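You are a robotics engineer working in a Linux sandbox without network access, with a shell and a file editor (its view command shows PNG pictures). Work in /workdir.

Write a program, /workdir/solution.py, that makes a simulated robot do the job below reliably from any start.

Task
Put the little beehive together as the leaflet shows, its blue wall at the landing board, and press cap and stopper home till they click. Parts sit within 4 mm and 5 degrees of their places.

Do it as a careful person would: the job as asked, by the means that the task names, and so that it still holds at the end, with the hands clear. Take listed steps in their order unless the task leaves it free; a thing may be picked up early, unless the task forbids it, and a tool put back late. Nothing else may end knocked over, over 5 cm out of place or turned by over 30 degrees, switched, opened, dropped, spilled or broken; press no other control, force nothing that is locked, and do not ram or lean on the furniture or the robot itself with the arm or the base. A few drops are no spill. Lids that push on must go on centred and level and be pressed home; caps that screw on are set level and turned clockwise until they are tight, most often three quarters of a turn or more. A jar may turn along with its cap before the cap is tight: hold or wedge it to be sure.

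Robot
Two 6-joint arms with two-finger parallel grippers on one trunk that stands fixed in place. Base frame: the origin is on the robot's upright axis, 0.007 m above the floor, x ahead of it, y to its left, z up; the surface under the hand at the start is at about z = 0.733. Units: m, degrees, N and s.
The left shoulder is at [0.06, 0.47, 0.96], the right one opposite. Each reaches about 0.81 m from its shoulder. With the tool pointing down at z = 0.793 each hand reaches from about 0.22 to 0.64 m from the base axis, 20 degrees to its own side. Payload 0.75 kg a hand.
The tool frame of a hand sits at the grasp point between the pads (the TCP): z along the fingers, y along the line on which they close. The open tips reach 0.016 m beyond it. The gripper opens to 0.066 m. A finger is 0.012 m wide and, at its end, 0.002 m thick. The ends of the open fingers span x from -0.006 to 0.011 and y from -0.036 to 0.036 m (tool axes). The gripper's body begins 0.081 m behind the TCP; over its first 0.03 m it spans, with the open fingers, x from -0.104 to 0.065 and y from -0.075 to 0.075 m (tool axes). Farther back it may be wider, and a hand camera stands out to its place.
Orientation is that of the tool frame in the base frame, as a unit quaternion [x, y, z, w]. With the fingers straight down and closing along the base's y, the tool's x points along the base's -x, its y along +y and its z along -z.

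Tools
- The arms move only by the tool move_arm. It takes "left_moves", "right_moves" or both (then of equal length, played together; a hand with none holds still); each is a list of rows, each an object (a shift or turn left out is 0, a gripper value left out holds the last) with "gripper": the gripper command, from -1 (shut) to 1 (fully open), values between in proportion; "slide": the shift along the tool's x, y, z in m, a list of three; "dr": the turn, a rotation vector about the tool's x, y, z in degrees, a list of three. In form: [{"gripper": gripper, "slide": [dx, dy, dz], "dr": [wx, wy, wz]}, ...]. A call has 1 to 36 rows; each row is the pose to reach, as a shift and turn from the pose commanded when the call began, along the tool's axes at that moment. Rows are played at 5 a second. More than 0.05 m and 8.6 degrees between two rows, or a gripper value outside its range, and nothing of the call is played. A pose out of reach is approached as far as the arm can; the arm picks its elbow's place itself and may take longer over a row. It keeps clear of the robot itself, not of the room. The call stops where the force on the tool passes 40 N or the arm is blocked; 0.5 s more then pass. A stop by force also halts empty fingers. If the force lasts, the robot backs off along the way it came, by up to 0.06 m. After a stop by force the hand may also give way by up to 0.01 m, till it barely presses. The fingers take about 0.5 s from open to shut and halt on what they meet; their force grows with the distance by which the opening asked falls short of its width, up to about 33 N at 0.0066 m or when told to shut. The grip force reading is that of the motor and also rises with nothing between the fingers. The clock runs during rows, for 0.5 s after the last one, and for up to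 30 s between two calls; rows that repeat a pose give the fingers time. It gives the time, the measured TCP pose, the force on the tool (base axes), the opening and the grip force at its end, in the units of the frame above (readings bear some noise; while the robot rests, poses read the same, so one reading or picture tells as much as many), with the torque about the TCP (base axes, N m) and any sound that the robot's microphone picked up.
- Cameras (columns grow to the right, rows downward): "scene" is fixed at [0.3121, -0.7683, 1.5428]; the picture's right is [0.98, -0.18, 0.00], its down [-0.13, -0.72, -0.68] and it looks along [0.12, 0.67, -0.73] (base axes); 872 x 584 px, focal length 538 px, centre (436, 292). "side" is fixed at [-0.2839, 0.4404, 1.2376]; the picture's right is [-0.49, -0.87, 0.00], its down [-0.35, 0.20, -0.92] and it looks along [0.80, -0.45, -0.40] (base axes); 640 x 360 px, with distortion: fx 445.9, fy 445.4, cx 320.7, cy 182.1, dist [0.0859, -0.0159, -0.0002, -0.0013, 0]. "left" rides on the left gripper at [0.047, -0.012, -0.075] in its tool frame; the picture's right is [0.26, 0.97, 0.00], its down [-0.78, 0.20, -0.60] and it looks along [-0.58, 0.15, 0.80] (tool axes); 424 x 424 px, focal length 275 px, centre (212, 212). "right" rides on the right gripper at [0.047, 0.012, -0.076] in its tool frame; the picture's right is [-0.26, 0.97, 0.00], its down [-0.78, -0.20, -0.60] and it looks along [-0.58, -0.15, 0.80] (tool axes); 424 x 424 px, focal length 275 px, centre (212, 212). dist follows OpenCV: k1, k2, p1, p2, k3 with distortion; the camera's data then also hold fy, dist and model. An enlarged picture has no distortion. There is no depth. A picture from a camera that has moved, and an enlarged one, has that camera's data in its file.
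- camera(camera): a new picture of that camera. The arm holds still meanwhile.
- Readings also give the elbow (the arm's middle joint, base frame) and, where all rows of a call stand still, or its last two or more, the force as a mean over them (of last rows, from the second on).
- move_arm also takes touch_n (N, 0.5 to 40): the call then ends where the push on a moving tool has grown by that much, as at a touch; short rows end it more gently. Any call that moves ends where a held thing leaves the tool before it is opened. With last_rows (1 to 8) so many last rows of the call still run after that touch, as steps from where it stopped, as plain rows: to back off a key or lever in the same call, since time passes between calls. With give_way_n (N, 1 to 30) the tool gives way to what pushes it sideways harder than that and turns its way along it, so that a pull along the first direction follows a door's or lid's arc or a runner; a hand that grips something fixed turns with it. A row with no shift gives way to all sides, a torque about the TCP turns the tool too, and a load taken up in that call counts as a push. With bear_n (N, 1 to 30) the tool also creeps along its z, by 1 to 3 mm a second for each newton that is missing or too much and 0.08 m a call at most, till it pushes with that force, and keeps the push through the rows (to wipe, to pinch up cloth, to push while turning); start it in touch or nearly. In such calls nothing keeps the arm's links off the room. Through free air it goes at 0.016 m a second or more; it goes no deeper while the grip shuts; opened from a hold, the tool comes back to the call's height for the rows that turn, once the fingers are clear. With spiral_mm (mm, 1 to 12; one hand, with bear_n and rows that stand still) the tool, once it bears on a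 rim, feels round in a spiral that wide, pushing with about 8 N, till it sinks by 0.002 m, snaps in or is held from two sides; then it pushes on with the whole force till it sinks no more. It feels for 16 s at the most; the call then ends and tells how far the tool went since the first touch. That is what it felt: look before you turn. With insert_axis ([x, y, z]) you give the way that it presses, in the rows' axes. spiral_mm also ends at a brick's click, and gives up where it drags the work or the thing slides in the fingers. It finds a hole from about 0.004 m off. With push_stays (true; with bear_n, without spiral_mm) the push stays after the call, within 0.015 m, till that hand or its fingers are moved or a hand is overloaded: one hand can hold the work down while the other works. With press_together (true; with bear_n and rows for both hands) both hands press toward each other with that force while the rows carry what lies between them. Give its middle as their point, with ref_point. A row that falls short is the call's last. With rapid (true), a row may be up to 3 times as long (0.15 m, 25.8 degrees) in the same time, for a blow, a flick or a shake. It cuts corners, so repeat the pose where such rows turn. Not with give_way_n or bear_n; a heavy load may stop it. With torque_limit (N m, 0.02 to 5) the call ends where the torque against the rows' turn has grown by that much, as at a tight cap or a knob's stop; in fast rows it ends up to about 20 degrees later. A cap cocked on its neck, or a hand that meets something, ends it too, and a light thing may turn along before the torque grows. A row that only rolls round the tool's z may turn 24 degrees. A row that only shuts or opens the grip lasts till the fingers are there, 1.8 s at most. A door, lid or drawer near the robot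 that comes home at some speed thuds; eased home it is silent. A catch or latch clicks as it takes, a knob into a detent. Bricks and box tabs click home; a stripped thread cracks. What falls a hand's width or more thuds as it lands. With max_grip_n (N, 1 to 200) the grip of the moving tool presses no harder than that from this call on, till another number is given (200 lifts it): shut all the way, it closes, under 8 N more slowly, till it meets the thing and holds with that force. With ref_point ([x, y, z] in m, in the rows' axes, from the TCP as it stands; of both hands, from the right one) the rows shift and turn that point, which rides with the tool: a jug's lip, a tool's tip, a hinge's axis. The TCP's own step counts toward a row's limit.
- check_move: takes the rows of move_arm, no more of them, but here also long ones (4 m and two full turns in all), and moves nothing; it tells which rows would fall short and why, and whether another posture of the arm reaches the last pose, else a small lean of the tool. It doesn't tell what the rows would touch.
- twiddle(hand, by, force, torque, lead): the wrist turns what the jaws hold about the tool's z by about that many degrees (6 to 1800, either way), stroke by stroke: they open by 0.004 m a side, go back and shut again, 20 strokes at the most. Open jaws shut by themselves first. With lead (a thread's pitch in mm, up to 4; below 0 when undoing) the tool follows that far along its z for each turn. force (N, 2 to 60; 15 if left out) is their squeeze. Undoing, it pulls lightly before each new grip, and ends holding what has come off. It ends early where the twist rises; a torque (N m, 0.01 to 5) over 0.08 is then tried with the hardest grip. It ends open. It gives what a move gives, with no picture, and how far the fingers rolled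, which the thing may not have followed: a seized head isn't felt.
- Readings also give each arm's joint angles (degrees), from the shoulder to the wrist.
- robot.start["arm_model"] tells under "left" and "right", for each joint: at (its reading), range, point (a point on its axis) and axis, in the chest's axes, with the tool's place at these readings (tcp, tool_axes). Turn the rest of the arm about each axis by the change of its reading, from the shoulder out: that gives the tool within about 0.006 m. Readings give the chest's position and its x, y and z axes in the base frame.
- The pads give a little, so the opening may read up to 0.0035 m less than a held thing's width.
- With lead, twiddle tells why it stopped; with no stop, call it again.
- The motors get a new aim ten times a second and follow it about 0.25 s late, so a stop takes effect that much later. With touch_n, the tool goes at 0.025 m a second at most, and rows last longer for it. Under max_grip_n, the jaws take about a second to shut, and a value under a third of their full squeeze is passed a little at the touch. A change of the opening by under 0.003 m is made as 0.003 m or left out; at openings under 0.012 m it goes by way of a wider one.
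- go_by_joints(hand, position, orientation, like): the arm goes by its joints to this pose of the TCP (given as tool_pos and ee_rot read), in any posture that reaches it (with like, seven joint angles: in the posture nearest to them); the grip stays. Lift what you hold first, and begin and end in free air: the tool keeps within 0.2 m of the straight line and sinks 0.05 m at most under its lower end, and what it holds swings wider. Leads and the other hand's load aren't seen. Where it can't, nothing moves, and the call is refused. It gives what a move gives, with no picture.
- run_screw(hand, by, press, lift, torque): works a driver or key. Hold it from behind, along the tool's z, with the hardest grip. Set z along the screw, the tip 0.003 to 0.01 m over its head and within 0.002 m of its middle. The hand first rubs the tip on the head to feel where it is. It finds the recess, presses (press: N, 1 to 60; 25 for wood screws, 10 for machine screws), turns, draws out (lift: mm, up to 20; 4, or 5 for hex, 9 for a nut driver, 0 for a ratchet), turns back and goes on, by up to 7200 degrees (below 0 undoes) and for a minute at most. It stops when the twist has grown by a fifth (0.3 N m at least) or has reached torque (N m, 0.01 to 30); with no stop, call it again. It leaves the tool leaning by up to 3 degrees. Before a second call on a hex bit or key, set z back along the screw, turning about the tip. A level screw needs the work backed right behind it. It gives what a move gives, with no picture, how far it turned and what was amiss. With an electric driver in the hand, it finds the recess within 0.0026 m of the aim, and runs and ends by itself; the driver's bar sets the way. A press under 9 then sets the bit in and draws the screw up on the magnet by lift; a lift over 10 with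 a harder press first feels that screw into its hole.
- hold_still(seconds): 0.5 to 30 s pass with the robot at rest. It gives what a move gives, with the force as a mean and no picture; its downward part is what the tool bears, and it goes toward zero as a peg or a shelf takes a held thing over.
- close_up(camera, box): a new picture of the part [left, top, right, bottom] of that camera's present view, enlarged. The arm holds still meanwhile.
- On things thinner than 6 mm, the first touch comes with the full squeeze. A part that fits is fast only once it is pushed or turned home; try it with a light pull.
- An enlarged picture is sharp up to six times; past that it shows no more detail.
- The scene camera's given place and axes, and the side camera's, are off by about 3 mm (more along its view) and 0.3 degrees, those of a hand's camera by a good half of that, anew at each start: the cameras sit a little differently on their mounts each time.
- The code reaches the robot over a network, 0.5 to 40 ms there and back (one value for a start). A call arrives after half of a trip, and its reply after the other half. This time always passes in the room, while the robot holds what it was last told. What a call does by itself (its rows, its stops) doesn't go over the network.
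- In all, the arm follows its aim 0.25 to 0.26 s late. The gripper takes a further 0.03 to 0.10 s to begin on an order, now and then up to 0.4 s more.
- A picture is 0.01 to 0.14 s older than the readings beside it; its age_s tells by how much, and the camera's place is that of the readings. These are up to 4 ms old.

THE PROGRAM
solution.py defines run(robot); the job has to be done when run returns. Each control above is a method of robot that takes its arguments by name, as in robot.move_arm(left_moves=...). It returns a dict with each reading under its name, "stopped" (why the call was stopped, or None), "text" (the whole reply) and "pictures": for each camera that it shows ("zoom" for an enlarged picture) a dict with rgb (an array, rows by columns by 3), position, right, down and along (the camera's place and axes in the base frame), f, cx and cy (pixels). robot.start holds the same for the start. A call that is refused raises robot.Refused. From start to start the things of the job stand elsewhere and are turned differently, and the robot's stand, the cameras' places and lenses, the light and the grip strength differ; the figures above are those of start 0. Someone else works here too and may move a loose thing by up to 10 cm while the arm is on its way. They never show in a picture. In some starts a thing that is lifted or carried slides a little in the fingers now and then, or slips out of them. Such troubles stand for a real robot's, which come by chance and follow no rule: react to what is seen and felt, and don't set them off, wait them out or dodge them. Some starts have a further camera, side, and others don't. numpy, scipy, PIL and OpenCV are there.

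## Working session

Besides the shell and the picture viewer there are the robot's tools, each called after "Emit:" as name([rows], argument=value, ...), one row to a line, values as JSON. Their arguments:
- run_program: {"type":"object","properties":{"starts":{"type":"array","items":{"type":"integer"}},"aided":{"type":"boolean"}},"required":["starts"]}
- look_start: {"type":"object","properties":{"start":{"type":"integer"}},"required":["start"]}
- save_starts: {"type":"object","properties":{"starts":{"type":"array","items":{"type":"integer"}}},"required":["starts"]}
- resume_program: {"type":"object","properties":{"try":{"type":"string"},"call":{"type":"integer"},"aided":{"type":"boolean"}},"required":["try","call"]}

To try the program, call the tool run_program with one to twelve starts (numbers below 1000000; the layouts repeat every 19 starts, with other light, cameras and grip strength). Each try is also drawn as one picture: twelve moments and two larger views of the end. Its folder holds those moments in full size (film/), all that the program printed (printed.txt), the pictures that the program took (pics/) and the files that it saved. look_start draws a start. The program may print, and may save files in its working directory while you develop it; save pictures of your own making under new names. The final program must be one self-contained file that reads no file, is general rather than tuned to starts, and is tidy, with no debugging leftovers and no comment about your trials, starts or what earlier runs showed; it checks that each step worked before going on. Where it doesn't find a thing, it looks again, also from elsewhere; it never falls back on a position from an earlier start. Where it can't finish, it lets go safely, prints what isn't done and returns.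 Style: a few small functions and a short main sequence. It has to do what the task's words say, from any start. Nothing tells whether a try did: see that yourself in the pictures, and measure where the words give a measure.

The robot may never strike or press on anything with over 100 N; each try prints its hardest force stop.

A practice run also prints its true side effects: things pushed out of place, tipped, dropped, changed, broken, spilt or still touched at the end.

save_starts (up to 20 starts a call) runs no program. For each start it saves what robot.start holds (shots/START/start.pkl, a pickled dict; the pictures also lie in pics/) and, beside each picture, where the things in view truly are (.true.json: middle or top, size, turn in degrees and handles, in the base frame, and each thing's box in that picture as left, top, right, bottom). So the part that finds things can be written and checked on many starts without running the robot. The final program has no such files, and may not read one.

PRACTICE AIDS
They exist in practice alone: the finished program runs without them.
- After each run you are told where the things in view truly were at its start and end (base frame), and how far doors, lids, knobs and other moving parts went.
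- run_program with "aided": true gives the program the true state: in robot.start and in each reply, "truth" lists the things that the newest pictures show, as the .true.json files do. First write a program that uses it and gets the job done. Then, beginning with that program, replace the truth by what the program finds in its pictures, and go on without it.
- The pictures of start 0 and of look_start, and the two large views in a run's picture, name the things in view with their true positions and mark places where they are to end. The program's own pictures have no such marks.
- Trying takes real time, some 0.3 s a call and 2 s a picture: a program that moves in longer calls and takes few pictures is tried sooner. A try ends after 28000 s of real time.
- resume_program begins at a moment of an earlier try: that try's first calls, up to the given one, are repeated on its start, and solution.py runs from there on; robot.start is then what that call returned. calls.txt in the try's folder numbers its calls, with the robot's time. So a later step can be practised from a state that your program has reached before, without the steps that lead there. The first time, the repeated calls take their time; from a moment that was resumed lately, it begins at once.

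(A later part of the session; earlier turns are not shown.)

```bash
cd /workdir && cat src/k_dragging.py src/l_main.py
```

```text
# ---------------------------------------------------------------- drawing things within reach

FOOTING = {"floor": 115, "wall rack": 90, "roof": 120}  # how far the friction under a thing reaches from its middle (mm)
OUT_OF_REACH, PULL_COST, BARRED, STEPS = 25, 3, 500, 26
SLANTS = (10, 18, 25, 32, 38)  # how far the fingers may lean that drag the rack by a wall
COURSES = np.exp(1j * np.arange(0, 360, 5) * DEG)


def wrists(tools):
    return tools[..., :3, 3] - HAND_LENGTH * tools[..., :3, 2]


@functools.cache
def placing_needs(place):
    """Where over the floor a wrist may be to set a part in, and at what cost."""
    part, grasps = Body(place.name, SHAPES[place.name], np.eye(4)), grasps_of(place.name)
    hive = [Body("floor", SHAPES["floor"], np.eye(4))]
    hive += [Body(done.name, SHAPES[done.name], done.seats[0]) for done in LEAFLET[:LEAFLET.index(place)]]
    hands, options = hand_balls(grasps.width + 5), []
    for seat in place.seats[:2]:
        cost = grasps.price + slant_cost(part, grasps.T, seat) + nearness_cost(placed(shift(z=place.drop) @ seat @ grasps.T, hands), hive)
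        options.append(np.c_[wrists(shift(z=place.entry + HOVER) @ seat @ grasps.T), cost][cost < cost.min() + 5])
    return np.unique(np.vstack(options).round(3), axis=0)


def picking_needs(bench, part, ground, options=None, chosen=True):
    """Where over its ground a wrist may be to pinch a part, and at what cost."""
    grasps, needs = grasps_of(part.name), []
    for degrees, price in options or leans(part):
        k = np.isfinite(grasps.spans(degrees)) & chosen
        tools, hands = part.T @ grasps.askew(degrees)[k], hand_balls(grasps.spans(degrees)[k] + 8)
        cost = nearness_cost(placed(tools, hands), [bench.table, *(b for b in bench.group(ground) if b is not part)])
        cost += 2 * price + grasps.price[k] + twist_cost(part, grasps.T[k], tools) * (not options) + 4 * (1 + tools[:, 2, 2]) ** 2
        needs.append(np.c_[wrists(inv(ground.T) @ tools), cost][cost < 2 * OUT_OF_REACH])
    return np.unique(np.vstack(needs).round(3), axis=0)


def reach_cost(arms, needs, poses):
    """For each pose of a level ground, how hard it is for the arms to meet all these needs."""
    if len(poses) > 2000:
        return np.concatenate([reach_cost(arms, needs, half) for half in np.array_split(poses, 2)])
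    shoulders = np.array([arm.shoulder for arm in arms]) - poses[:, None, :3, 3]
    shoulders, total = np.float32(shoulders @ poses[:, :3, :3]), 0
    for options in map(np.float32, needs):
        at = options[:, :3]
        span = np.sqrt((shoulders ** 2).sum(2)[..., None] + (at ** 2).sum(1) - 2 * shoulders @ at.T)
        span += 2.3 * np.maximum(shoulders[:1, :, 2:] - at[:, 2] + 0.02, 0) ** 2  # the upper arm does not go below the level
        over = np.maximum(span - 0.545, 0)
        total += (options[:, 3] + np.where(span < 0.592, (over / 0.028) ** 2, OUT_OF_REACH + 300 * (over - 0.04))).min((1, 2), initial=1e4)
    return total


def traction(weight):
    """How hard the finger tips have to press on a thing of this weight to draw it along."""
    return 7 + 3.5 * weight


class Handle:
    """A place by which an arm can drag a thing, with all its grips and the cost of taking each of them now."""

    def __init__(self, bench, ground, arm, part, options, costs, here):
        grasps = grasps_of(part.name)
        self.arm, self.part, self.point = arm, part, (inv(ground.T) @ part.T @ grasps.at[here.argmax()])[:3, 3]
        fitting = np.isfinite([grasps.spans(lean) for lean, _ in options]) & here
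        self.costs, self.grips = costs[fitting], [(k, options[j][0]) for j, k in zip(*np.nonzero(fitting))]
        self.holds = np.vstack([inv(ground.T) @ part.T @ grasps.askew(lean)[k] for (lean, _), k in zip(options, fitting)])
        self.needs = picking_needs(bench, part, ground, options, here)
        weight = sum(HEFT.get(body.name, 0) for body in bench.group(ground))
        self.press = traction(weight) * (part is ground and self.point[2] > ground.shape.high[2])
        self.ground, self.footing = ground, FOOTING[ground.name] * MM * (2.5 if self.press else 1)
        self.friction = max(0.8 * weight, 0.3 * self.press)
        self.toil = PULL_COST + (self.point - ground.shape.middle)[2] / (60 * MM)
        self.inward = (np.clip(self.point, ground.shape.low, ground.shape.high) - self.point) * [1, 1, 0]  # for a push

    def tipping(self, courses):
        """How hard a wall has to be held down, for the force with which it is drawn along its pocket."""
        x, _, z = self.point
        return racked(self.part) * np.abs(courses.real) * (z - 20 * MM) / (self.part.shape.high[0] - np.sign(courses.real) * x)

    @property
    def awkward(self):
        """What a step costs on each of the courses, as the thing itself has them."""
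        angle = lambda way: np.abs(np.angle(COURSES * (way @ [1, -1j, 0]))) / DEG
        return (np.interp(angle(self.ground.shape.middle - self.point), (0, 90), (0.3, 0))
                + np.interp(angle(self.inward) * self.inward.any(), (15, 32, 33), (0, 0.6, BARRED))
                + np.interp(self.tipping(COURSES), (0.35, 1, 1.01), (0, 1.6, BARRED)))

    def stiff(self):
        """The same handle, with the wrist keeping the thing from turning as it would."""
        handle = copy.copy(self)
        handle.footing, handle.toil = 2.5 * self.footing, self.toil + PULL_COST
        return handle

    def like(self, other):
        return self.footing == other.footing and np.allclose(self.point, other.point)

    def reaches(self, arm, poses, obstacles):
        """Which grips an arm can have at which poses of the thing."""
        postures = backward(arm.shoulder, poses @ self.holds[:, None])
        clear = np.isfinite(strain(postures))
        clear[clear] = room(arm.balls(postures[clear], 30), obstacles) > 8 * MM
        return clear

    def best_grip(self, bench, poses, obstacles):
        """How many of these poses the best grip reaches, how many all grips of both arms reach, and that grip."""
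        own, others = [self.reaches(arm, poses, obstacles) for arm in (self.arm, bench.other(self.arm))]
        reached = np.cumprod(own, 1).sum(1)
        best = np.argmin(self.costs + (reached < len(poses)) * PULL_COST + 10 / (reached + 0.01))
        return reached[best], np.cumprod((own | others).sum(0) > 2).sum(), (self, *self.grips[best])


def drag_handles(bench, ground):
    """The best places by which a thing can be dragged."""
    parts, found = [body for body in bench.group(ground) if body.name.endswith(("floor", "roof", "wall", "rack", "board"))], []
    for part, arm in itertools.product(parts, bench.arms):
        options, places = [(degrees, price / 3) for degrees, price in leans(part)], grasps_of(part.name).at[:, :3, 3]
        if racked(part):
            options = [(int(sign * slant - lean_of(part)), (slant - SLANTS[0]) / 4) for slant in SLANTS for sign in (-1, 1)]
        costs = np.array([pick_costs(bench, arm, part, 0, [option])[0] for option in options])
        for here in (places == np.unique(places, axis=0)[:, None]).all(2):
            found.append((costs[:, here].min(), arm, part, options, costs, here))
    handles = [Handle(bench, ground, *rest) for cost, *rest in sorted(found, key=first)[:14] if np.isfinite(cost)]
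    handles += [handle.stiff() for handle in handles if racked(handle.part) and handle.point[1] < -80 * MM]
    return [handle for handle in handles if handle.press < 25]


def spots(poses, points):
    """Where over the table these points of a stack of frames are, as complex numbers."""
    return ((poses[..., :2, :3] @ points[..., None])[..., 0] + poses[..., :2, 3]) @ [1, 1j]


def pivots(point, yaws):
    """Turns about the upright through a point."""
    return np.array([pose(point) @ turn("z", yaw) @ pose(-point) for yaw in yaws])


def drawn(ground, footings, poses, points, steps):
    """The poses that a thing comes to when a point of it is drawn by a short step."""
    hand = spots(poses, points)
    lever = hand - spots(poses, ground.shape.centre)
    swing = (lever.conj() * steps).imag / (footings ** 2 + np.abs(lever) ** 2)
    origin, M = hand * (1 - np.exp(1j * swing)) + steps, np.zeros_like(poses) + np.eye(4)
    M[..., :3, :3], M[..., 0, 3], M[..., 1, 3] = about("z", swing), origin.real, origin.imag
    return M @ poses


def trail(handle, point, goal):
    """The poses that a thing goes through when a point of it is drawn straight to a spot."""
    poses = [handle.ground.T]
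    for left in (3, 2, 1):
        poses.append(drawn(handle.ground, handle.footing, poses[-1], point, (goal - spots(poses[-1], point)) / left))
    return np.array(poses)


class Hindrances:
    """The things on the table and the mat's edge (None), as a dragged thing meets them, with the price of each."""

    def __init__(self, bench, ground, movable):
        self.rim = outline(ground.shape, ground.T)
        self.bodies = [None, *(body for body in bench.resting(*bench.group(ground)) if not body.base)]
        maps = [distances(footprint(body.shape, [body.T])) if body else bench.mat_room() for body in self.bodies]
        self.maps = np.int8(np.clip(np.stack(maps, -1), -99, 99))
        self.prices = np.array([3 + min(least_pick_cost(bench, body), BARRED) + (body.shape.radius / (38 * MM)) ** 2
                                if body in movable else BARRED for body in self.bodies])
        self.elbow_room = [40 if body in movable and body.shape.radius < 0.1 else 0 for body in self.bodies]
        self.at_first = np.maximum(self.gaps(ground.T), np.where(self.prices < 8, 14, -99))

    def gaps(self, poses):
        return self.maps[cells(placed(np.float32(poses), self.rim))].min(-2)

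    def met(self, poses, step):
        """Which of them are in the way to these poses, and which would be too near if the thing stayed there."""
        gaps = self.gaps(poses)
        return gaps < np.minimum(self.at_first - 4 + step / 2, 12), gaps < np.minimum(self.at_first - 4, self.elbow_room)


def spread_drags(bench, ground, handles, hindrances):
    """Grows the ways to drag a thing step by step. Gives for each pose its handle, its way, its cost and what has to go."""
    choice = np.repeat(np.arange(len(handles)), 12)
    poses, course = np.tile(ground.T, (len(choice), 1, 1)), np.arange(len(choice)) * 30 * DEG
    struck, ways = np.zeros((len(choice), 1), bool), np.zeros((len(choice), STEPS), int)
    points, footings, awkward, toil = map(np.array, zip(*((h.point, h.footing, h.awkward, h.toil) for h in handles)))
    toil, effort, seen = toil[choice], np.zeros(len(choice)), np.zeros(0)
    for step in range(STEPS):
        k = np.repeat(np.arange(len(choice)), 12000 // max(len(choice), 1))
        choice, course, effort, ways = choice[k], course[k] + bench.random.normal(0, 0.35, len(k)), effort[k], ways[k]
        poses = drawn(ground, footings[choice], poses[k], points[choice], 15 * MM * np.exp(1j * course))
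        middles, (passing, staying) = spots(poses, ground.shape.middle), hindrances.met(poses, step)
        yaws, struck = np.arctan2(poses[:, 1, 0], poses[:, 0, 0]), struck[k] | passing
        toil = toil[k] + 0.1 + 0.04 * step + awkward[choice, np.int32(np.rint((course - yaws) / (5 * DEG))) % len(COURSES)]
        prices = struck @ hindrances.prices
        marks = np.c_[middles.real, middles.imag, yaws, course, choice, prices] / [0.01, 0.01, 0.08, 1.5, 1, 5]
        marks = np.rint(marks) @ 200.0 ** np.arange(6)
        k = np.argsort(toil + 0.3 * effort)
        k = k[np.unique(marks[k], return_index=True)[1]]
        k = bench.random.permutation(k[(prices[k] + toil[k] < BARRED) & ~np.isin(marks[k], seen)])[:4000]
        for j, handle in enumerate(handles):
            mine = k[choice[k] == j]
            effort[mine] = np.maximum(effort[mine], reach_cost(bench.arms, [handle.needs], poses[mine]))
        k = k[effort[k] < OUT_OF_REACH]
        choice, course, effort, ways, poses, struck, toil = (values[k] for values in (choice, course, effort, ways, poses, struck, toil))
        ways[:, step:], seen = len(seen) + np.arange(len(k))[:, None], np.r_[seen, marks[k]]
        yield poses, choice, ways, toil + 0.3 * effort + (struck | staying[k]) @ hindrances.prices, struck | staying[k]


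def later_pick_cost(bench, part, site):
    """How hard a part will be to pick up once the hive stands at this site."""
    later, part = copy.copy(bench), copy.copy(part)
    later.bodies = [Body("hive", HIVE, site), *(body for body in bench.bodies if body.name not in ("floor", part.name))]
    face_arms(later, part)
    return least_pick_cost(later, part)


class Goal:
    """What a thing is dragged for: a quick estimate of what its poses cost, and a check of the pose that it has."""

    def __init__(self, ground, estimate, enough, check=lambda: 0):
        self.ground, self.estimate, self.enough, self.check = ground, estimate, enough, check

    def cost(self, bench, T):
        group, now = bench.group(self.ground), self.ground.T
        move(group, T)
        checked = self.check()
        move(group, now)
        return max(checked, self.estimate(T[None])[0])


def plan_drag(bench, goal, movable):
    """The best way to drag a thing; None if there is no need or no gain.

    Gives the first grip, the poses of the whole way, how many of them that grip reaches, and the loose things in the way.
    """
    ground, now = goal.ground, goal.cost(bench, goal.ground.T)
    if now * bench.urgency < goal.enough or not (handles := drag_handles(bench, ground)):
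        return None
    hindrances = Hindrances(bench, ground, movable)
    poses, choice, ways, cost, struck = map(np.concatenate, zip(*spread_drags(bench, ground, handles, hindrances)))
    cost, after = cost / bench.urgency, goal.estimate(poses)
    near = lambda k: np.linalg.norm((poses - poses[k])[:, :2, ::3] * [0.15, 1], axis=(1, 2)) < 22 * MM
    for _ in range(120):
        if (cost + after).min(initial=now) >= 0.9 * now:
            break
        end = np.argmin(cost + after)
        way, loose = np.unique(ways[end]), list(itertools.compress(hindrances.bodies, struck[end]))
        obstacles, alike = [TRUNK, *bench.resting(*bench.group(ground), *loose)], filter(handles[choice[end]].like, handles)
        reached, covered, grip = max((handle.best_grip(bench, poses[way], obstacles) for handle in alike), key=first)
        if (stuck := max(covered, reached) if reached > 1 else reached) < len(way):
            cost[(near(way[stuck])[ways] if stuck > 2 else ways == way[stuck]).any(1) & (choice == choice[end])] = np.inf
        elif (truly := goal.cost(bench, poses[end])) > after[end] + 2:
            after = np.maximum(after, truly * near(end))
        else:
            log('   drag plan', ground.name, 'merit %.1f from %.1f' % (truly, now), offset(ground.T, poses[end])[[0, 1, 5]] * SC[[0, 1, 5]], reached, 'of', len(way), 'try', _, len(poses), [b.name for b in loose])
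            return grip, poses[way], reached, loose
    return None
< truncated lines 255-319 >
... 12)[0])[:3000]
    seats, gap, model = seats[few], gap[few], Body(part.name, part.shape, turned[0])
    cost = reach_cost([arm], [picking_needs(bench, model, bench.table)], seats @ inv(model.T) @ bench.table.T)
    cost += (np.maximum(50 - gap, 0) / 25) ** 2 + np.linalg.norm((seats - part.T) * [0.3, 0.3, 0.3, 4], axis=(1, 2))
    for _ in range(30):
        if cost.min(initial=np.inf) < 15:
            k = cost.argmin()
            yield cost[k], seats[k]
            cost[np.linalg.norm((seats - seats[k]) * ([part.shape.radius / 2] * 3 + [1]), axis=(1, 2)) < 40 * MM] = np.inf


def possible_holds(bench, arm, part):
    """The holds that an arm can get on a part, from the table or by hand-overs, with their widths and costs."""
    grasps, holder = grasps_of(part.name), part.base
    if holder not in bench.arms:
        return grasps.T, grasps.width, pick_costs(bench, arm, part)[0]
    costs = HAND_OVER_COST * (1 + len(part.misses)) + grasps.beside(holder.hold, holder.gap)
    if arm is not holder:
        return grasps.T, grasps.width, costs
    costs = HAND_OVER_COST + (costs[:, None] + grasps.pairs).min(0)
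    return np.vstack([[arm.hold], grasps.T]), np.r_[arm.gap, grasps.width], np.r_[0, costs]


def resting_attitudes(bench, part):
    """How a part may be put on the table, each with its cost; at the worst, as it hangs in the hand."""
    attitudes = [(max(lying(part.shape), key=lambda T: T[2, :3] @ part.T[2, :3]), 0), (attitudes_of(part.name, fallen=False)[0], 0)]
    if part.base in bench.arms:
        hanging = Body(part.name, part.shape, turn("y", 180) @ inv(part.base.hold))
        attitudes.append((pose(-np.r_[hanging.middle[:2], hanging.corners[:, 2].min()]) @ hanging.T, 20))
    return attitudes


def waiting_place(bench, part, swept, site):
    """The spot on the table from which a part can best be fetched later, with the cost of putting it there."""
    best, held = (np.inf, None), part.base in bench.arms
    builder = min(bench.arms, key=lambda arm: np.linalg.norm(arm.shoulder - site[:3, 3]))
    for arm in sorted(bench.arms, key=lambda arm: (arm is not part.base, arm is not builder)):
        holds, widths, picks = possible_holds(bench, arm, part)
        picks += HAND_OVER_COST * (arm is not builder)
        few = picks < picks.min() + (20 if held else 6)
        for attitude, price in resting_attitudes(bench, part):
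            for cost, seat in free_seats(bench, arm, part, attitude, swept):
                if cost + price + picks.min() < best[0]:
                    place = Place(part.name, [seat], entry=10)
                    cost += price + (picks[few] + place_costs(bench, arm, part, place, holds[few], widths[few])[0]).min()
                    if cost < best[0]:
                        later = later_pick_cost(bench, Body(part.name, part.shape, seat), site)
                        best = min(best, (cost + (min(later, BARRED) if held else later), place), key=first)
    return best


def set_aside(bench, part, swept, site):
    """Gets a loose thing out of the swept area and out of the hive's shadow; tells whether it was moved."""
    cost, place = waiting_place(bench, part, swept, site)
    if part.name == "roof" and not part.base and cost > 8:
        goal, away = picking_goal(bench, part, site), distances(swept)
        overlap = lambda poses: np.maximum(20 - away[cells(placed(np.float32(poses), outline(part.shape, part.T)))].min(1), 0)
        if bring(bench, Goal(part, lambda poses: goal.estimate(poses) + 2 * overlap(poses), 10, goal.check), swept):
            return True
    if place:
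        put_down(bench, fetch(bench, part, place), place)
    return place is not None


def fetch_hemmed_in(bench, swept, site):
    """Moves the loose parts that would be much harder to get at once the hive stands at this site."""
    for part in bench.loose():
        if later_pick_cost(bench, part, site) > least_pick_cost(bench, part) + 5:
            set_aside(bench, part, swept, site)


def bring(bench, goal, reserved=False):
    """Drags a thing, in as many pulls as are of use, to where its pose has the least cost; tells whether it was moved."""
    ground, movable, moved = goal.ground, bench.loose(), False
    for _ in range(8):
        if not (plan := plan_drag(bench, goal, movable)):
            break
        grip, poses, reached, loose = plan
        swept, site = footprint(ground.shape, poses) | reserved, poses[-1] if ground is bench.floor else bench.floor.T
        for part in sorted(loose, key=lambda body: (body.shape.radius < 0.1, body.name == "roof", least_pick_cost(bench, body))):
            if not set_aside(bench, part, swept, site):
                movable.remove(part)
                break
        else:
            if ground is bench.floor:
                fetch_hemmed_in(bench, swept, site)
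            drag(bench, grip, poses[:reached])
            moved = True
    return moved


def picking_goal(bench, ground, site):
    """To get at the roof, or at all the walls in their rack, with the hive at this site."""
    parts = bench.group(ground)[1:] or [ground]
    needs = [picking_needs(bench, part, ground) for part in parts]
    ground.home = ground.T if ground.home is None else ground.home
    bother = lambda poses: racked(parts[0]) * np.interp(straying(ground, poses), (0, 0.3, 20), (0, 4, 10))
    return Goal(ground, lambda poses: reach_cost(bench.arms, needs, poses) + bother(poses), 10,
                lambda: sum(min(later_pick_cost(bench, part, site), OUT_OF_REACH) for part in parts))


def rack_way(bench):
    """A map of where the wall rack would be drawn if the hive were out of the way."""
    without = copy.copy(bench)
    without.bodies = bench.resting(bench.floor)
    plans = [plan_drag(without, picking_goal(without, rack, np.eye(4)), without.loose()) for rack in bench.named("wall rack")]
    return footprint(SHAPES["wall rack"], [T for plan in plans if plan for T in plan[1]])


def shadow_cost(bench, part):
    """Gives a quick estimate, for poses of the hive, of how much they add to the cost of picking up a part."""
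    without, grasps, options = copy.copy(bench), grasps_of(part.name), [(2 * OUT_OF_REACH, distances(bench.mat & False))]
    without.bodies = bench.resting(*bench.group(bench.floor))
    face_arms(without, part)
    for arm in bench.arms:
        costs, leans = pick_costs(without, arm, part)
        for k in np.argsort(costs)[:min(np.isfinite(costs).sum(), 30):2]:
            tools = part.T @ grasps.askew(leans[k])[k] @ [np.eye(4), shift(z=-50)]
            balls = arm.balls(backward(arm.shoulder, tools), grasps.width[k] + 8).reshape(-1, 4)
            balls, covered = balls[balls[:, 2] - balls[:, 3] < bench.table.T[2, 3] + HIVE.high[2]], np.zeros_like(bench.mat, np.uint8)
            for row, column, radius in zip(*cells(balls), balls[:, 3]):
                cv2.circle(covered, (int(column), int(row)), int(radius / CELL), 1, -1)
            options.append((costs[k], distances(covered > 0)))
    ends = lambda poses: cells(placed(poses, np.array([(-40, 0, 0, 0), (40, 0, 0, 0)]) * MM))
    least = min(map(first, options))
    return lambda poses: np.min([cost + np.maximum(122 - away[ends(poses)].min(1), 0) for cost, away in options], 0) - least


def bring_hive(bench, part, place):
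    """Sees to it that the arms get to the hive's empty places, this one above all, and to the parts round it."""
    floor, needs = bench.floor, [placing_needs(empty) for empty in LEAFLET if not empty.part]
    begun = len(bench.group(floor)) > 1
    shadows = [shadow_cost(bench, body) for body in bench.loose() if (body is part or not begun) and least_pick_cost(bench, body) > 10]
    reach = lambda poses: 1.5 * reach_cost(bench.arms, needs, poses) + sum(shadow(poses) for shadow in shadows)
    check = lambda: 2 * min(OUT_OF_REACH, *map(np.min, onward_costs(bench, part, place, 0).values()))
    if begun:
        bring(bench, Goal(floor, reach, 1.8 * OUT_OF_REACH, check))
    else:
        away = distances(rack_way(bench))
        bring(bench, Goal(floor, lambda poses: reach(poses) + np.maximum(160 - away[cells(poses[:, :3, 3])], 0) / 2, 26, check))
        fetch_hemmed_in(bench, footprint(floor.shape, [floor.T]), floor.T)


def clearing_steps(bench, part):
    """The shifts over the mat after which a part is much easier to pick up, the best ones first."""
    others, mat, found, whole = bench.resting(part), bench.mat_room(), [], part.shape.balls
    core = whole if part.name in HEFT else (whole + 3 * np.r_[part.shape.middle, 0]) / 4  # a light part finds its way round corners
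    for length, angle in itertools.product((25, 45, 70, 110), range(0, 360, 18)):
        way = np.array([part.T, *line(part.T, shift(*turn("z", angle)[:3, 0] * length) @ part.T, 5, 5)])
        rubbed, blocked = [spare[0] - spare.min() for spare in (room(placed(way, balls), others, 5 * MM) / MM for balls in (whole, core))]
        if blocked < 1 and mat[cells(apply(way[-1], part.shape.middle))] > 15:
            later = later_pick_cost(bench, Body(part.name, part.shape, way[-1]), bench.floor.T)
            found.append((later + length / 100 + rubbed / 4, way[-1] @ inv(part.T)))
    worth = least_pick_cost(bench, part) - PULL_COST / bench.urgency
    return [step for cost, step in sorted(found, key=first)[:10] if cost < worth]


def press_along(bench, arm, part, attitude, aside, step):
    """Presses on a part beside its middle and draws it over the mat by a step; then looks where it has got to."""
    park(bench, bench.other(arm))
    touch_top(bench, arm, part, attitude, aside)
    arm.haul([step @ arm.T], traction(HEFT.get(part.name, 0)) * (0.3 * unit(step[:3, 3]) - UP))
    guesses = [*(pivots(apply(arm.T, PINCH * MM), (0, -12, 12, -25, 25)) @ step @ part.T), *line(step @ part.T, part.T, 12, 5)]
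    part.T = guesses[0]
    arm.glide(shift(z=30) @ arm.T)
    for _ in outlooks_on(bench, [part.middle]):
        locate(bench, part, guesses)


def draw_clear(bench, part):
    """Draws a flat part that the fingers cannot get round toward where they can; tells whether it did."""
    hands = hand_attitudes(range(0, 51, 10), 20) @ shift(*-PINCH)
    for step in clearing_steps(bench, part):
        course = unit(step[:3, 3])
        rim = 1 / np.abs(course @ part.T[:3, :3] / (part.shape.high - part.shape.middle)).max()
        for aside in np.outer((max(part.shape.radius - 0.1, 0), 0.5 * rim, 0.85 * rim), course):
            tools = pose(top_of(part, aside)) @ hands
            costs = np.array([tightness(bench, arm, part, np.array([tools, step @ tools, shift(z=30) @ tools]), np.zeros(len(tools)))
                              for arm in bench.arms]) + 5 * (1 + tools[:, 2, 2])
            if np.isfinite(costs.min()):
                press_along(bench, bench.arms[costs.min(1).argmin()], part, tools[costs.min(0).argmin(), :3, :3], aside, step)
                return True
    return False


def bring_part(bench, part):
    """Gets a part to where it can be picked up."""
    ground = part.base or part
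    for _ in range(5):
        if ground not in bench.arms and ground.name in ("wall rack", "roof"):
            bring(bench, picking_goal(bench, ground, bench.floor.T))
        if part.base or least_pick_cost(bench, part) * bench.urgency < 8 or not draw_clear(bench, part):
            break


def straying(body, poses):
    """By how much these poses of a thing that is no part of the hive lie too far from where it stood."""
    away = np.linalg.norm((poses - body.home) @ np.r_[body.shape.middle, 1], axis=1) / (30 * MM)
    turned = np.linalg.norm((poses - body.home)[:, :2, 0], axis=1) / (18 * DEG)
    return np.linalg.norm(np.maximum([away, turned], 1) - 1, axis=0)


def put_rack_back(bench):
    """Slides the emptied wall rack back to where it stood."""
    for rack in bench.named("wall rack"):
        if rack.home is not None:
            bring(bench, Goal(rack, lambda poses: np.interp(straying(rack, poses), (0, 0.3, 20), (0, 25, 300)), 24))
# ---------------------------------------------------------------- the job

def free_hand(bench, arm):
    """After a mishap: finds out whether a hand still has its part, and gets it clear of things."""
    part = arm.held
    if part:
        arm.grip(0)
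        if arm.clicked:
            part.base = bench.floor
        if arm.gap > 0.8 and part.base is arm:
            lift_clear(bench, arm, 96)
            return locate(bench, part, swings(arm, arm.hold))
        arm.held = None
        if part.base is arm:
            bench.lose(part)
    if arm.shut or clearance(bench, arm, backward(arm.shoulder, arm.T[None]))[0] < 15 * MM:
        let_go(bench, arm, part)
    if arm.T[2, 3] < bench.table.T[2, 3] + 0.18:
        lift_clear(bench, arm, 96)


def recover(bench):
    for arm in sorted(bench.arms, key=lambda arm: arm.held is not None):
        free_hand(bench, arm)
    take_stock(bench)


def persist(bench, step, *arguments):
    """Does a step, and after each mishap sorts things out and tries it again; tells whether it got done."""
    for attempt in range(12):
        bench.wary = attempt < 8
        try:
            if attempt:
                recover(bench)
            step(bench, *arguments)
            return True
        except (Trouble, bench.robot.Refused) as trouble:
            print(trouble)
    return False


def empty_hands(bench, wanted=None):
    """Puts down what the hands hold, but for the wanted part."""
    for arm in bench.arms:
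        if arm.held not in (None, wanted) and not set_aside(bench, arm.held, footprint(HIVE, [bench.floor.T]), bench.floor.T):
            raise Trouble(f"there is no room for the {arm.held.name}")


def fill(bench, place):
    """Gets a part of the right kind into a place of the hive."""
    spare = [part for part in bench.named(place.name) if all(part is not other.part for other in LEAFLET)]
    if not spare:
        raise Trouble(f"the {place.name} is not to be seen")
    place.base = bench.floor
    part = max(spare, key=lambda part: (part.base is place.base, part.base in bench.arms, not part.base, part.middle[0]))
    if not place.holds(part) or place.clicks and not any(arm.clicked for arm in bench.arms):
        empty_hands(bench, part)
        for body in bench.loose():
            face_arms(bench, body)
        bring_hive(bench, part, place)
        bring_part(bench, part)
        set_in(bench, fetch(bench, part, place), place)
    place.part, part.base, bench.urgency = part, place.base, 1
    for arm in bench.arms:
        arm.clicked = False


def stand_back(bench):
    for arm in bench.arms:
        park(bench, arm)


def run(robot):
    bench = Bench(robot)
    if persist(bench, survey):
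        for place in LEAFLET:
            if not persist(bench, fill, place):
                break
    for step in (empty_hands, put_rack_back, stand_back):
        persist(bench, step)
    missing = [place.name for place in LEAFLET if not place.part]
    print("Not fitted: " + ", ".join(missing) if missing else "The hive is put together.")
```

```bash
cd /workdir && sed -n 253,322p src/k_dragging.py; cat src/j_handling.py
```

```text
            return grip, poses[way], reached, loose
    return None


def pull(handle, way, holds, lead):
    """Takes a thing through some poses by the first of the holds that reaches; gives its likely pose and the joints' next lead."""
    arm, point = handle.arm, apply(holds[0], PINCH * MM)
    start, (begin, end) = spots(arm.T, PINCH * MM), spots(way[[0, -1]], point)
    tools = pose(np.array([(start - begin).real, (start - begin).imag, 0])) @ way[1:] @ holds[:, None]
    tools = tools[np.argmin(np.maximum(np.linalg.norm(wrists(tools) - arm.shoulder, axis=2).max(1), 0.59))]
    slid = np.diff(spots(way[[0, -1]], handle.ground.shape.centre))[0]
    push = handle.friction * slid / np.sqrt(abs(slid * (end - begin)))
    press = handle.press + 0.5 * handle.tipping(push / (way[0, :2, 0] @ [1, 1j]))
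    short = arm.haul(tools, np.array([push.real, push.imag, -press]), lead)
    return trail(handle, point, begin + spots(arm.T, PINCH * MM) - start)[-1], np.clip(0.8 * lead + 0.7 * short, -2 * DEG, 2 * DEG)


def ease_back(bench, arm, wall, k, tool):
    """Takes the hand back with a wall that may have tipped up in its pocket; if the wall has come out, the hand keeps it."""
    arm.glide(tool, 4, free=False)
    seats = [leaning(wall, degrees) for degrees in (-8, 0, 8)]
    look_among(bench, wall, swings(arm, grasps_of(wall.name).T[k]), seats)
    if np.greater(apart(wall.T, seats[1]), (10, 24)).any():
        seize(arm, wall, k)
        raise Trouble(f"the {wall.name} has come out of the rack")


def drag(bench, grip, poses):
    """Pinches a thing and draws it over the mat by stages, looking after each; the wrist turns along with it."""
    (handle, k, lean), lead = grip, 0
    arm, part, ground = handle.arm, handle.part, handle.ground
    park(bench, bench.other(arm))
    slant = lean_of(part) + lean if racked(part) else lean
    pinch(bench, arm, part, k, lean)
    slants = np.linspace(np.copysign(SLANTS[0], slant), slant, 6) - lean_of(part) if racked(part) else np.linspace(0, slant, 6)
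    holds = inv(ground.T) @ part.T @ np.array([grasps_of(part.name).askew(degrees)[k] for degrees in slants])
    holds = pose(0.7 * handle.inward) @ holds
    point = apply(holds[0], PINCH * MM)
    slips = [*pivots(point, (0, -5, 5)), *(shift(y=y) for y in (-15, 15, 30) if racked(part))]
    for done, goal in enumerate(poses[:0:-3][::-1] if len(poses) > 1 else poses):
        way = trail(handle, point, spots(goal, point))
        spare = room(placed(way, ground.shape.balls), bench.resting(*bench.group(ground)), 7 * MM)
        if done and (spare.min() < spare[0] - 3 * MM or apart(way[-1], goal)[1] > 15):
            break
        T, lead = pull(handle, way, holds, lead)
        locate(bench, ground, [*(T @ slip for slip in slips), *way[:2]])
        log('   stage', offset(way[0], way[-1])[[0, 1, 5]] * SC[[0, 1, 5]], 'went', offset(way[0], ground.T)[[0, 1, 5]] * SC[[0, 1, 5]], 'footing', handle.footing, 'crept', (apply(inv(ground.T) @ arm.T, PINCH * MM) - point) * 1e3)
        crept = (apply(inv(ground.T) @ arm.T, PINCH * MM) - point) * [1, not racked(part), 1]
        if np.linalg.norm(crept) > 9 * MM + np.linalg.norm(handle.inward):
            if racked(part):
                ease_back(bench, arm, part, k, pose(-ground.T[:3, :3] @ crept) @ arm.T)
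            break
    let_go(bench, arm, part)
    locate(bench, ground, [ground.T @ slip for slip in slips])
    log('   DRAGGED', offset(poses[-1], ground.T) * SC)


# ---------------------------------------------------------------- making room

def free_seats(bench, arm, part, attitude, swept):
    """Poses on the bare mat, clear of the swept area and apart from each other, that suit a part, with their costs."""
    taken = np.any([footprint(body.shape, [body.T]) for body in bench.resting(part)], 0)
    spare = np.minimum(np.minimum(distances(swept) - 10, distances(taken)), bench.mat_room() - 15 + part.shape.radius / (6 * MM))
    turned = [bench.table.T @ turn("z", heading(part.T @ inv(attitude)) + yaw) @ attitude for yaw in range(-90, 91, 15)]
    seats = (np.array([pose(spot) for spot in GROUND[::4, ::4][spare[::4, ::4] > 20]])[:, None] @ turned).reshape(-1, 4, 4)
    gap = spare[cells(placed(np.float32(seats), outline(part.shape, attitude)))].min(1)
    few = bench.random.permutation(np.nonzero(gap > 12)[0])[:3000]
    seats, gap, model = seats[few], gap[few], Body(part.name, part.shape, turned[0])
    cost = reach_cost([arm], [picking_needs(bench, model, bench.table)], seats @ inv(model.T) @ bench.table.T)
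    cost += (np.maximum(50 - gap, 0) / 25) ** 2 + np.linalg.norm((seats - part.T) * [0.3, 0.3, 0.3, 4], axis=(1, 2))
# ---------------------------------------------------------------- taking and passing on

def opening(bench, part, tool, width):
    """The finger gap that leaves the most room both inside and outside the fingers."""
    gaps = np.minimum(width + np.arange(5, 28, 2), 66)
    balls = placed(tool, hand_balls(gaps))
    outside, own = room(balls, bench.obstacles(part)) / MM, room(balls, [part] if part else []) / MM
    inside = (gaps - width) / 2 - 2 * (np.maximum.accumulate(own) - own)
    return gaps[np.argmax(np.minimum(outside + 1, inside) + gaps / 50)]


def look_among(bench, part, guesses, seats=()):
    """Looks which of several guessed poses a part has; gives its support."""
    return bench.look(part, around(np.vstack([apply(T, part.shape.corners) for T in guesses]), 0), 3, guesses, seats)[part]


def swings(arm, hold):
    """The poses that a part may have come to by sliding and swinging between the fingers."""
    return [arm.T @ shift(*PINCH) @ turn("y", swing) @ shift(z=min(abs(swing), 3)) @ shift(*-PINCH) @ inv(hold)
            for swing in (0, -15, 15, -32, 32, -50, 50, -70, 70)]


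def confirm(bench, part, points=None, scale=1.0):
    """Looks at a part, and complains if it or a thing near it does not show where it should be."""
    before = part.base.hold if part.base in bench.arms else None
    support = bench.look(part, points, scale)
    if part.fallen and scale > 1 and support[part][0] < 0.3 and support[part][1] > 100 and bench.wary:
        look_among(bench, part, [was := part.T, *(was @ M for M in lookalikes(part.shape, False))])
        if apart(was, part.T)[1] > 45:
            raise Trouble(f"the {part.name} is another way round")
    if before is not None:
        slipped = lambda *most: np.greater(apart(before @ shift(*PINCH), part.base.hold @ shift(*PINCH)), most).any()
        if slipped(4, 6) or support[part][0] < 0.2 and support[part][1] > 30:
            support[part] = look_among(bench, part, [part.T, *swings(part.base, before)])
        if slipped(8, 8):
            raise Trouble(f"the {part.name} has shifted in the fingers")
    near = [body for body in bench.resting(part)
            if not body.base and np.linalg.norm(body.middle - part.middle) < body.shape.radius + 0.15]
    for body in (part, *near):
        if astray(support[body]) and astray(bench.look(body, scale=4)[body]) and bench.wary:
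            raise Trouble(f"the {body.name} is not where it was")


def locate(bench, part, guesses):
    look_among(bench, part, guesses)
    confirm(bench, part, scale=2)


def pinch(bench, arm, part, k, lean=0):
    """Brings the open fingers round a part by one of its grasps, looking on the way, and shuts them."""
    grasps = grasps_of(part.name)
    grasp, width = grasps.askew(lean)[k], grasps.spans(lean)[k]
    gap = opening(bench, part, part.T @ grasp, width)
    part.misses.append(grasp)
    travel(bench, arm, part.T @ grasp @ shift(z=-50), gap)
    confirm(bench, part, scale=3)
    arm.glide(part.T @ grasp @ shift(z=-22))
    confirm(bench, part, around(apply(part.T @ grasp, PINCH * MM), 30))
    arm.settle(part.T @ grasp @ shift(z=-20), [PINCH * MM], (gap - width) / 4 + 0.5, 3)
    arm.glide(part.T @ grasp, 8, free=False)
    if arm.settle(part.T @ grasp, [PINCH * MM], 1.5, 4, free=False) > 4:
        raise Trouble(f"the fingers do not get round the {part.name}")
    arm.grip(0)
    if grasps.width[k] and not max(grasps.width[k] - 4, 0.8) < arm.gap < width + 3:
        arm.grip(gap)
        if len(part.misses) > 2 and part in bench.loose():
            let_go(bench, arm, part)
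            bench.lose(part)
        raise Trouble(f"the fingers missed the {part.name}")
    part.misses.pop()
    if racked(part) and lean:
        slant = lean_of(part) + lean
        part.T = leaning(part, np.clip(slant, -8, 8))
        arm.glide(part.T @ grasps.askew(slant - lean_of(part))[k], 4, free=False)


def seize(arm, part, k):
    """Notes that the part is now in the hand, with the pinched place squarely between the fingers."""
    at = grasps_of(part.name).at[k]
    A = inv(arm.T) @ part.T @ at
    swing = Rotation.align_vectors([(0, np.sign(A[1, 1]), 0)], [A[:3, 1]])[0].as_rotvec()
    arm.held, arm.hold, part.base = part, at @ inv(nudged(A, np.r_[0, -A[1, 3], 0, swing])), arm


def let_go(bench, arm, part):
    """Opens the fingers as far as there is room, and draws them back."""
    arm.held = None
    arm.grip(opening(bench, part, arm.T, arm.gap + 1))
    arm.glide(arm.T @ shift(z=-32), 10)


def lift_clear(bench, arm, least=LIFT):
    """Raises the hand by at least so much if it can, and on till its load is free of the things about it."""
    if arm.held and (under := TRUNK.shape.high - arm.held.corners.min(0))[::2].min() > 0:
        arm.glide(shift(under[0] / MM + 8, 0, 3) @ arm.T, 6, free=False)  # the trunk overhangs the table
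    tools = np.array([shift(z=height) for height in range(0, 140, 12)]) @ arm.T
    postures = backward(arm.shoulder, tools)
    tools = tools[:max(np.isfinite(np.cumsum(strain(postures))).sum(), (postures[:3, 2] > 22 * DEG).sum(), 1)]
    tools = tools[min(least // 12, len(tools) - 1):]
    spare = room(placed(tools @ inv(arm.hold), arm.held.shape.balls), bench.obstacles(), 20 * MM) if arm.held else 0
    if least or np.argmax(spare):
        arm.glide(tools[np.argmax(spare)], 6, free=False)


def take(bench, arm, part, k, lean):
    """Picks a part up with one of its grasps; if what it stood in comes along, it is put back."""
    pinch(bench, arm, part, k, lean)
    base, rest, low = part.base, part.T, arm.T
    seize(arm, part, k)
    lift_clear(bench, arm)
    if base and astray(bench.look(base)[base]):
        arm.glide(low, 4, free=False)
        part.base, part.T, part.misses = base, rest, [*part.misses, arm.hold]
        let_go(bench, arm, part)
        raise Trouble(f"the {part.name} sticks in the {base.name}")
    confirm(bench, part, scale=2)
    lift_clear(bench, arm, 0)


def hand_over(bench, giver, onward):
    """Passes a part to the other hand, which takes it by the grasp that is best for what follows."""
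    part, taker = giver.held, bench.other(giver)
    k, meeting = plan_meeting(bench, giver, onward)
    park(bench, taker)
    travel(bench, giver, meeting)
    pinch(bench, taker, part, k)
    seize(taker, part, k)
    let_go(bench, giver, part)
    park(bench, giver)
    return taker


def fetch(bench, part, place):
    """Gets a part into a hand that can set it in its place."""
    grasps = grasps_of(part.name)
    if part.base not in bench.arms:
        confirm(bench, part, scale=3)
        face_arms(bench, part)
        onward = onward_costs(bench, part, place, 3)
        picks = {arm: pick_costs(bench, arm, part) for arm in bench.arms}
        arm = min(bench.arms, key=lambda arm: (picks[arm][0] + onward[arm]).min())
        costs = picks[arm][0] + onward[arm]
        if not np.isfinite(costs.min()):
            bench.urgency *= 2
            raise Trouble(f"the {part.name} is out of reach")
        park(bench, bench.other(arm))
        take(bench, arm, part, costs.argmin(), picks[arm][1][costs.argmin()])
    for later in (2, 1, 0, 0):
        arm = part.base
        onward = onward_costs(bench, part, place, later)[bench.other(arm)]
        direct = place_costs(bench, arm, part, place, arm.hold[None], np.array([arm.gap]))[0][0]
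        if direct + grasps.slippage_cost(arm.hold) <= HAND_OVER_COST + 1 + (grasps.beside(arm.hold, arm.gap) + onward).min():
            break
        hand_over(bench, arm, onward)
    return part.base


# ---------------------------------------------------------------- setting parts in

def put_down(bench, arm, place):
    """Sets the held part on the table."""
    part = arm.held
    seat = place.poses()[place_costs(bench, arm, part, place, arm.hold[None], np.array([arm.gap]))[1][0]]
    travel(bench, arm, shift(z=place.entry + HOVER) @ seat @ arm.hold)
    confirm(bench, part, scale=3)
    arm.glide(shift(z=-2) @ seat @ arm.hold, 4, free=False)
    arm.ease()
    part.base, part.T = None, seat
    let_go(bench, arm, part)
    confirm(bench, part, scale=3)


def bear_down(arm, limit):
    """Pushes straight down, ever harder, till there is a click or the force reaches the limit, and eases off again."""
    rest, ordered, torque = arm.aim, backward(arm.origin, arm.aim), -arm.lever(arm.q)[2]
    for newtons in range(3, 48, 3):
        if arm.clicked or np.linalg.norm(arm.force) > limit:
            break
        arm.send(line(arm.aim, forward(arm.origin, ordered + newtons * torque / STIFFNESS)[0], 4, 2))
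        log('press', newtons, arm.force, arm.T[:3, 3] * 1e3)
    arm.send(line(arm.aim, rest, 10, 4))


def top_of(part, aside=0):
    """The point of a part's surface straight over its middle, or over a point beside that."""
    column = np.r_[part.middle + aside, 0] + np.outer(np.arange(60, -60, -0.25) * MM, (0, 0, 1, 0))
    return column[np.argmax(room(column[:, None], [part]) <= 0), :3]


def touch_top(bench, arm, part, attitude, aside=0):
    """Sets the tips of the shut fingers on top of a part."""
    above = lambda height: shift(z=height) @ pose(top_of(part, aside), attitude) @ shift(*-PINCH)
    travel(bench, arm, above(25))
    arm.grip(0)
    confirm(bench, part, scale=2)
    arm.settle(above(8), [PINCH * MM], 1.5, 4)
    arm.glide(above(0), 3, free=False)


class Insertion:
    """The way of a held part into the seat that suits the hand best."""

    def __init__(self, bench, arm, place):
        self.bench, self.arm, self.place, self.part = bench, arm, place, arm.held
        self.choice = place_costs(bench, arm, arm.held, place, arm.hold[None], np.array([arm.gap]))[1][0]

    @property
    def seat(self):
        return self.place.poses()[self.choice]

    def tool(self, height):
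        return shift(z=height) @ self.seat @ self.place.lean @ self.arm.hold

    def feet(self):
        """How far the part's feet are from where they belong (mm)."""
        return (apply(self.part.T, self.place.feet) - apply(self.seat, self.place.feet)) / MM

    def approach(self):
        travel(self.bench, self.arm, shift(z=self.place.entry + HOVER) @ self.seat @ self.place.stand_off @ self.arm.hold)
        confirm(self.bench, self.part, scale=3)
        if self.place.entry > self.place.mouth:
            self.arm.settle(self.tool(self.place.entry + 6), apply(inv(self.arm.hold), [(0, 0, 0)]), (1.5, 1.5, 5), 3)

    def enter(self):
        """Tries the mouth, aiming against each miss, till the part's feet are in."""
        arm, mouth, aim = self.arm, self.place.mouth, np.zeros(2)
        look = lambda: confirm(self.bench, self.part, around(apply(shift(z=mouth) @ self.seat, self.place.feet), 22))
        for attempt in range(8):
            aside = shift(*aim + self.bench.random.normal(size=2) * 0.2 * max(attempt - 2, 0))
            arm.glide(aside @ self.tool(mouth + 5), 10)
            look()
            arm.settle(aside @ self.tool(mouth + 3), apply(inv(arm.hold), self.place.feet), (0.7, 0.7, 2))
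            arm.glide(aside @ self.tool(mouth - 8), 3, free=False)
            look()
            log('   mouth', offset(self.seat, self.part.T) * SC, self.feet()[:, 2].max() - mouth, aside[:2, 3] * 1e3)
            if arm.clicked or self.feet()[:, 2].max() < mouth - 3.2 and np.abs(self.feet()[:, :2]).max() < 4:
                return
            aim = np.clip(0.6 * (aim - self.feet()[:, :2].mean(0)), -1.5, 1.5)
        raise Trouble(f"the {self.part.name} does not go in")

    def sink(self):
        """Lowers the part to its seat, or to where it may drop the rest of the way; where it sticks, it is eased and aimed anew."""
        arm, drop = self.arm, self.place.drop
        for beyond in (2, 4, 7, 12):
            arm.glide(self.tool(drop - beyond), 8, free=False)
            confirm(self.bench, self.part)
            height = self.feet()[:, 2].max()
            log('   down', offset(self.seat, self.part.T) * SC, self.arm.force, height)
            if arm.clicked or height < 1.2 * drop + 3 + 3 * self.place.clicks or beyond == 12:
                break
            arm.glide(self.tool(height + 3), 4, free=False)
            arm.settle(self.tool(height + 2), apply(inv(arm.hold), self.place.feet), (0.7, 0.7, 3), 4, free=False)

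    def check(self):
        """Looks whether the part that was let go has stayed, from elsewhere too if it hardly shows."""
        bench, part = self.bench, self.part
        if self.arm.thudded:
            bench.lose(part)
            raise Trouble(f"the {part.name} has fallen")
        guesses = [self.seat, *line(self.seat, part.T, 12, 90)]
        if look_among(bench, part, guesses, [self.seat])[1] < 50 or not self.place.holds(part):
            park(bench, self.arm)
            for _ in outlooks_on(bench, [part.middle]):
                look_among(bench, part, guesses, [self.seat])
                confirm(bench, part, scale=0.5)
        confirm(bench, part, scale=0.5)


def set_in(bench, arm, place):
    """Lowers the held part into its place, presses it home if it is one that clicks, and lets it go."""
    part, way = arm.held, Insertion(bench, arm, place)
    way.approach()
    way.enter()
    way.sink()
    if place.clicks:
        bear_down(arm, 27)
    part.base, arm.thudded, attitude = place.base, False, arm.T[:3, :3]
    let_go(bench, arm, part)
    way.check()
    if place.clicks and not arm.clicked:
        touch_top(bench, arm, part, attitude)
        bear_down(arm, 36)
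        arm.glide(shift(z=30) @ arm.T)
        way.check()
        arm.clicked |= abs(way.feet()[:, 2].mean()) < 0.6  # it lies as low as only a part that has snapped does
    log('   SEATED', part.name, (inv(way.seat) @ part.T)[:3, 3] * 1e3, offset(way.seat, part.T)[3:] / DEG, arm.clicked)
    if not place.holds(part) or place.clicks and not arm.clicked:
        raise Trouble(f"the {part.name} does not sit right")
```

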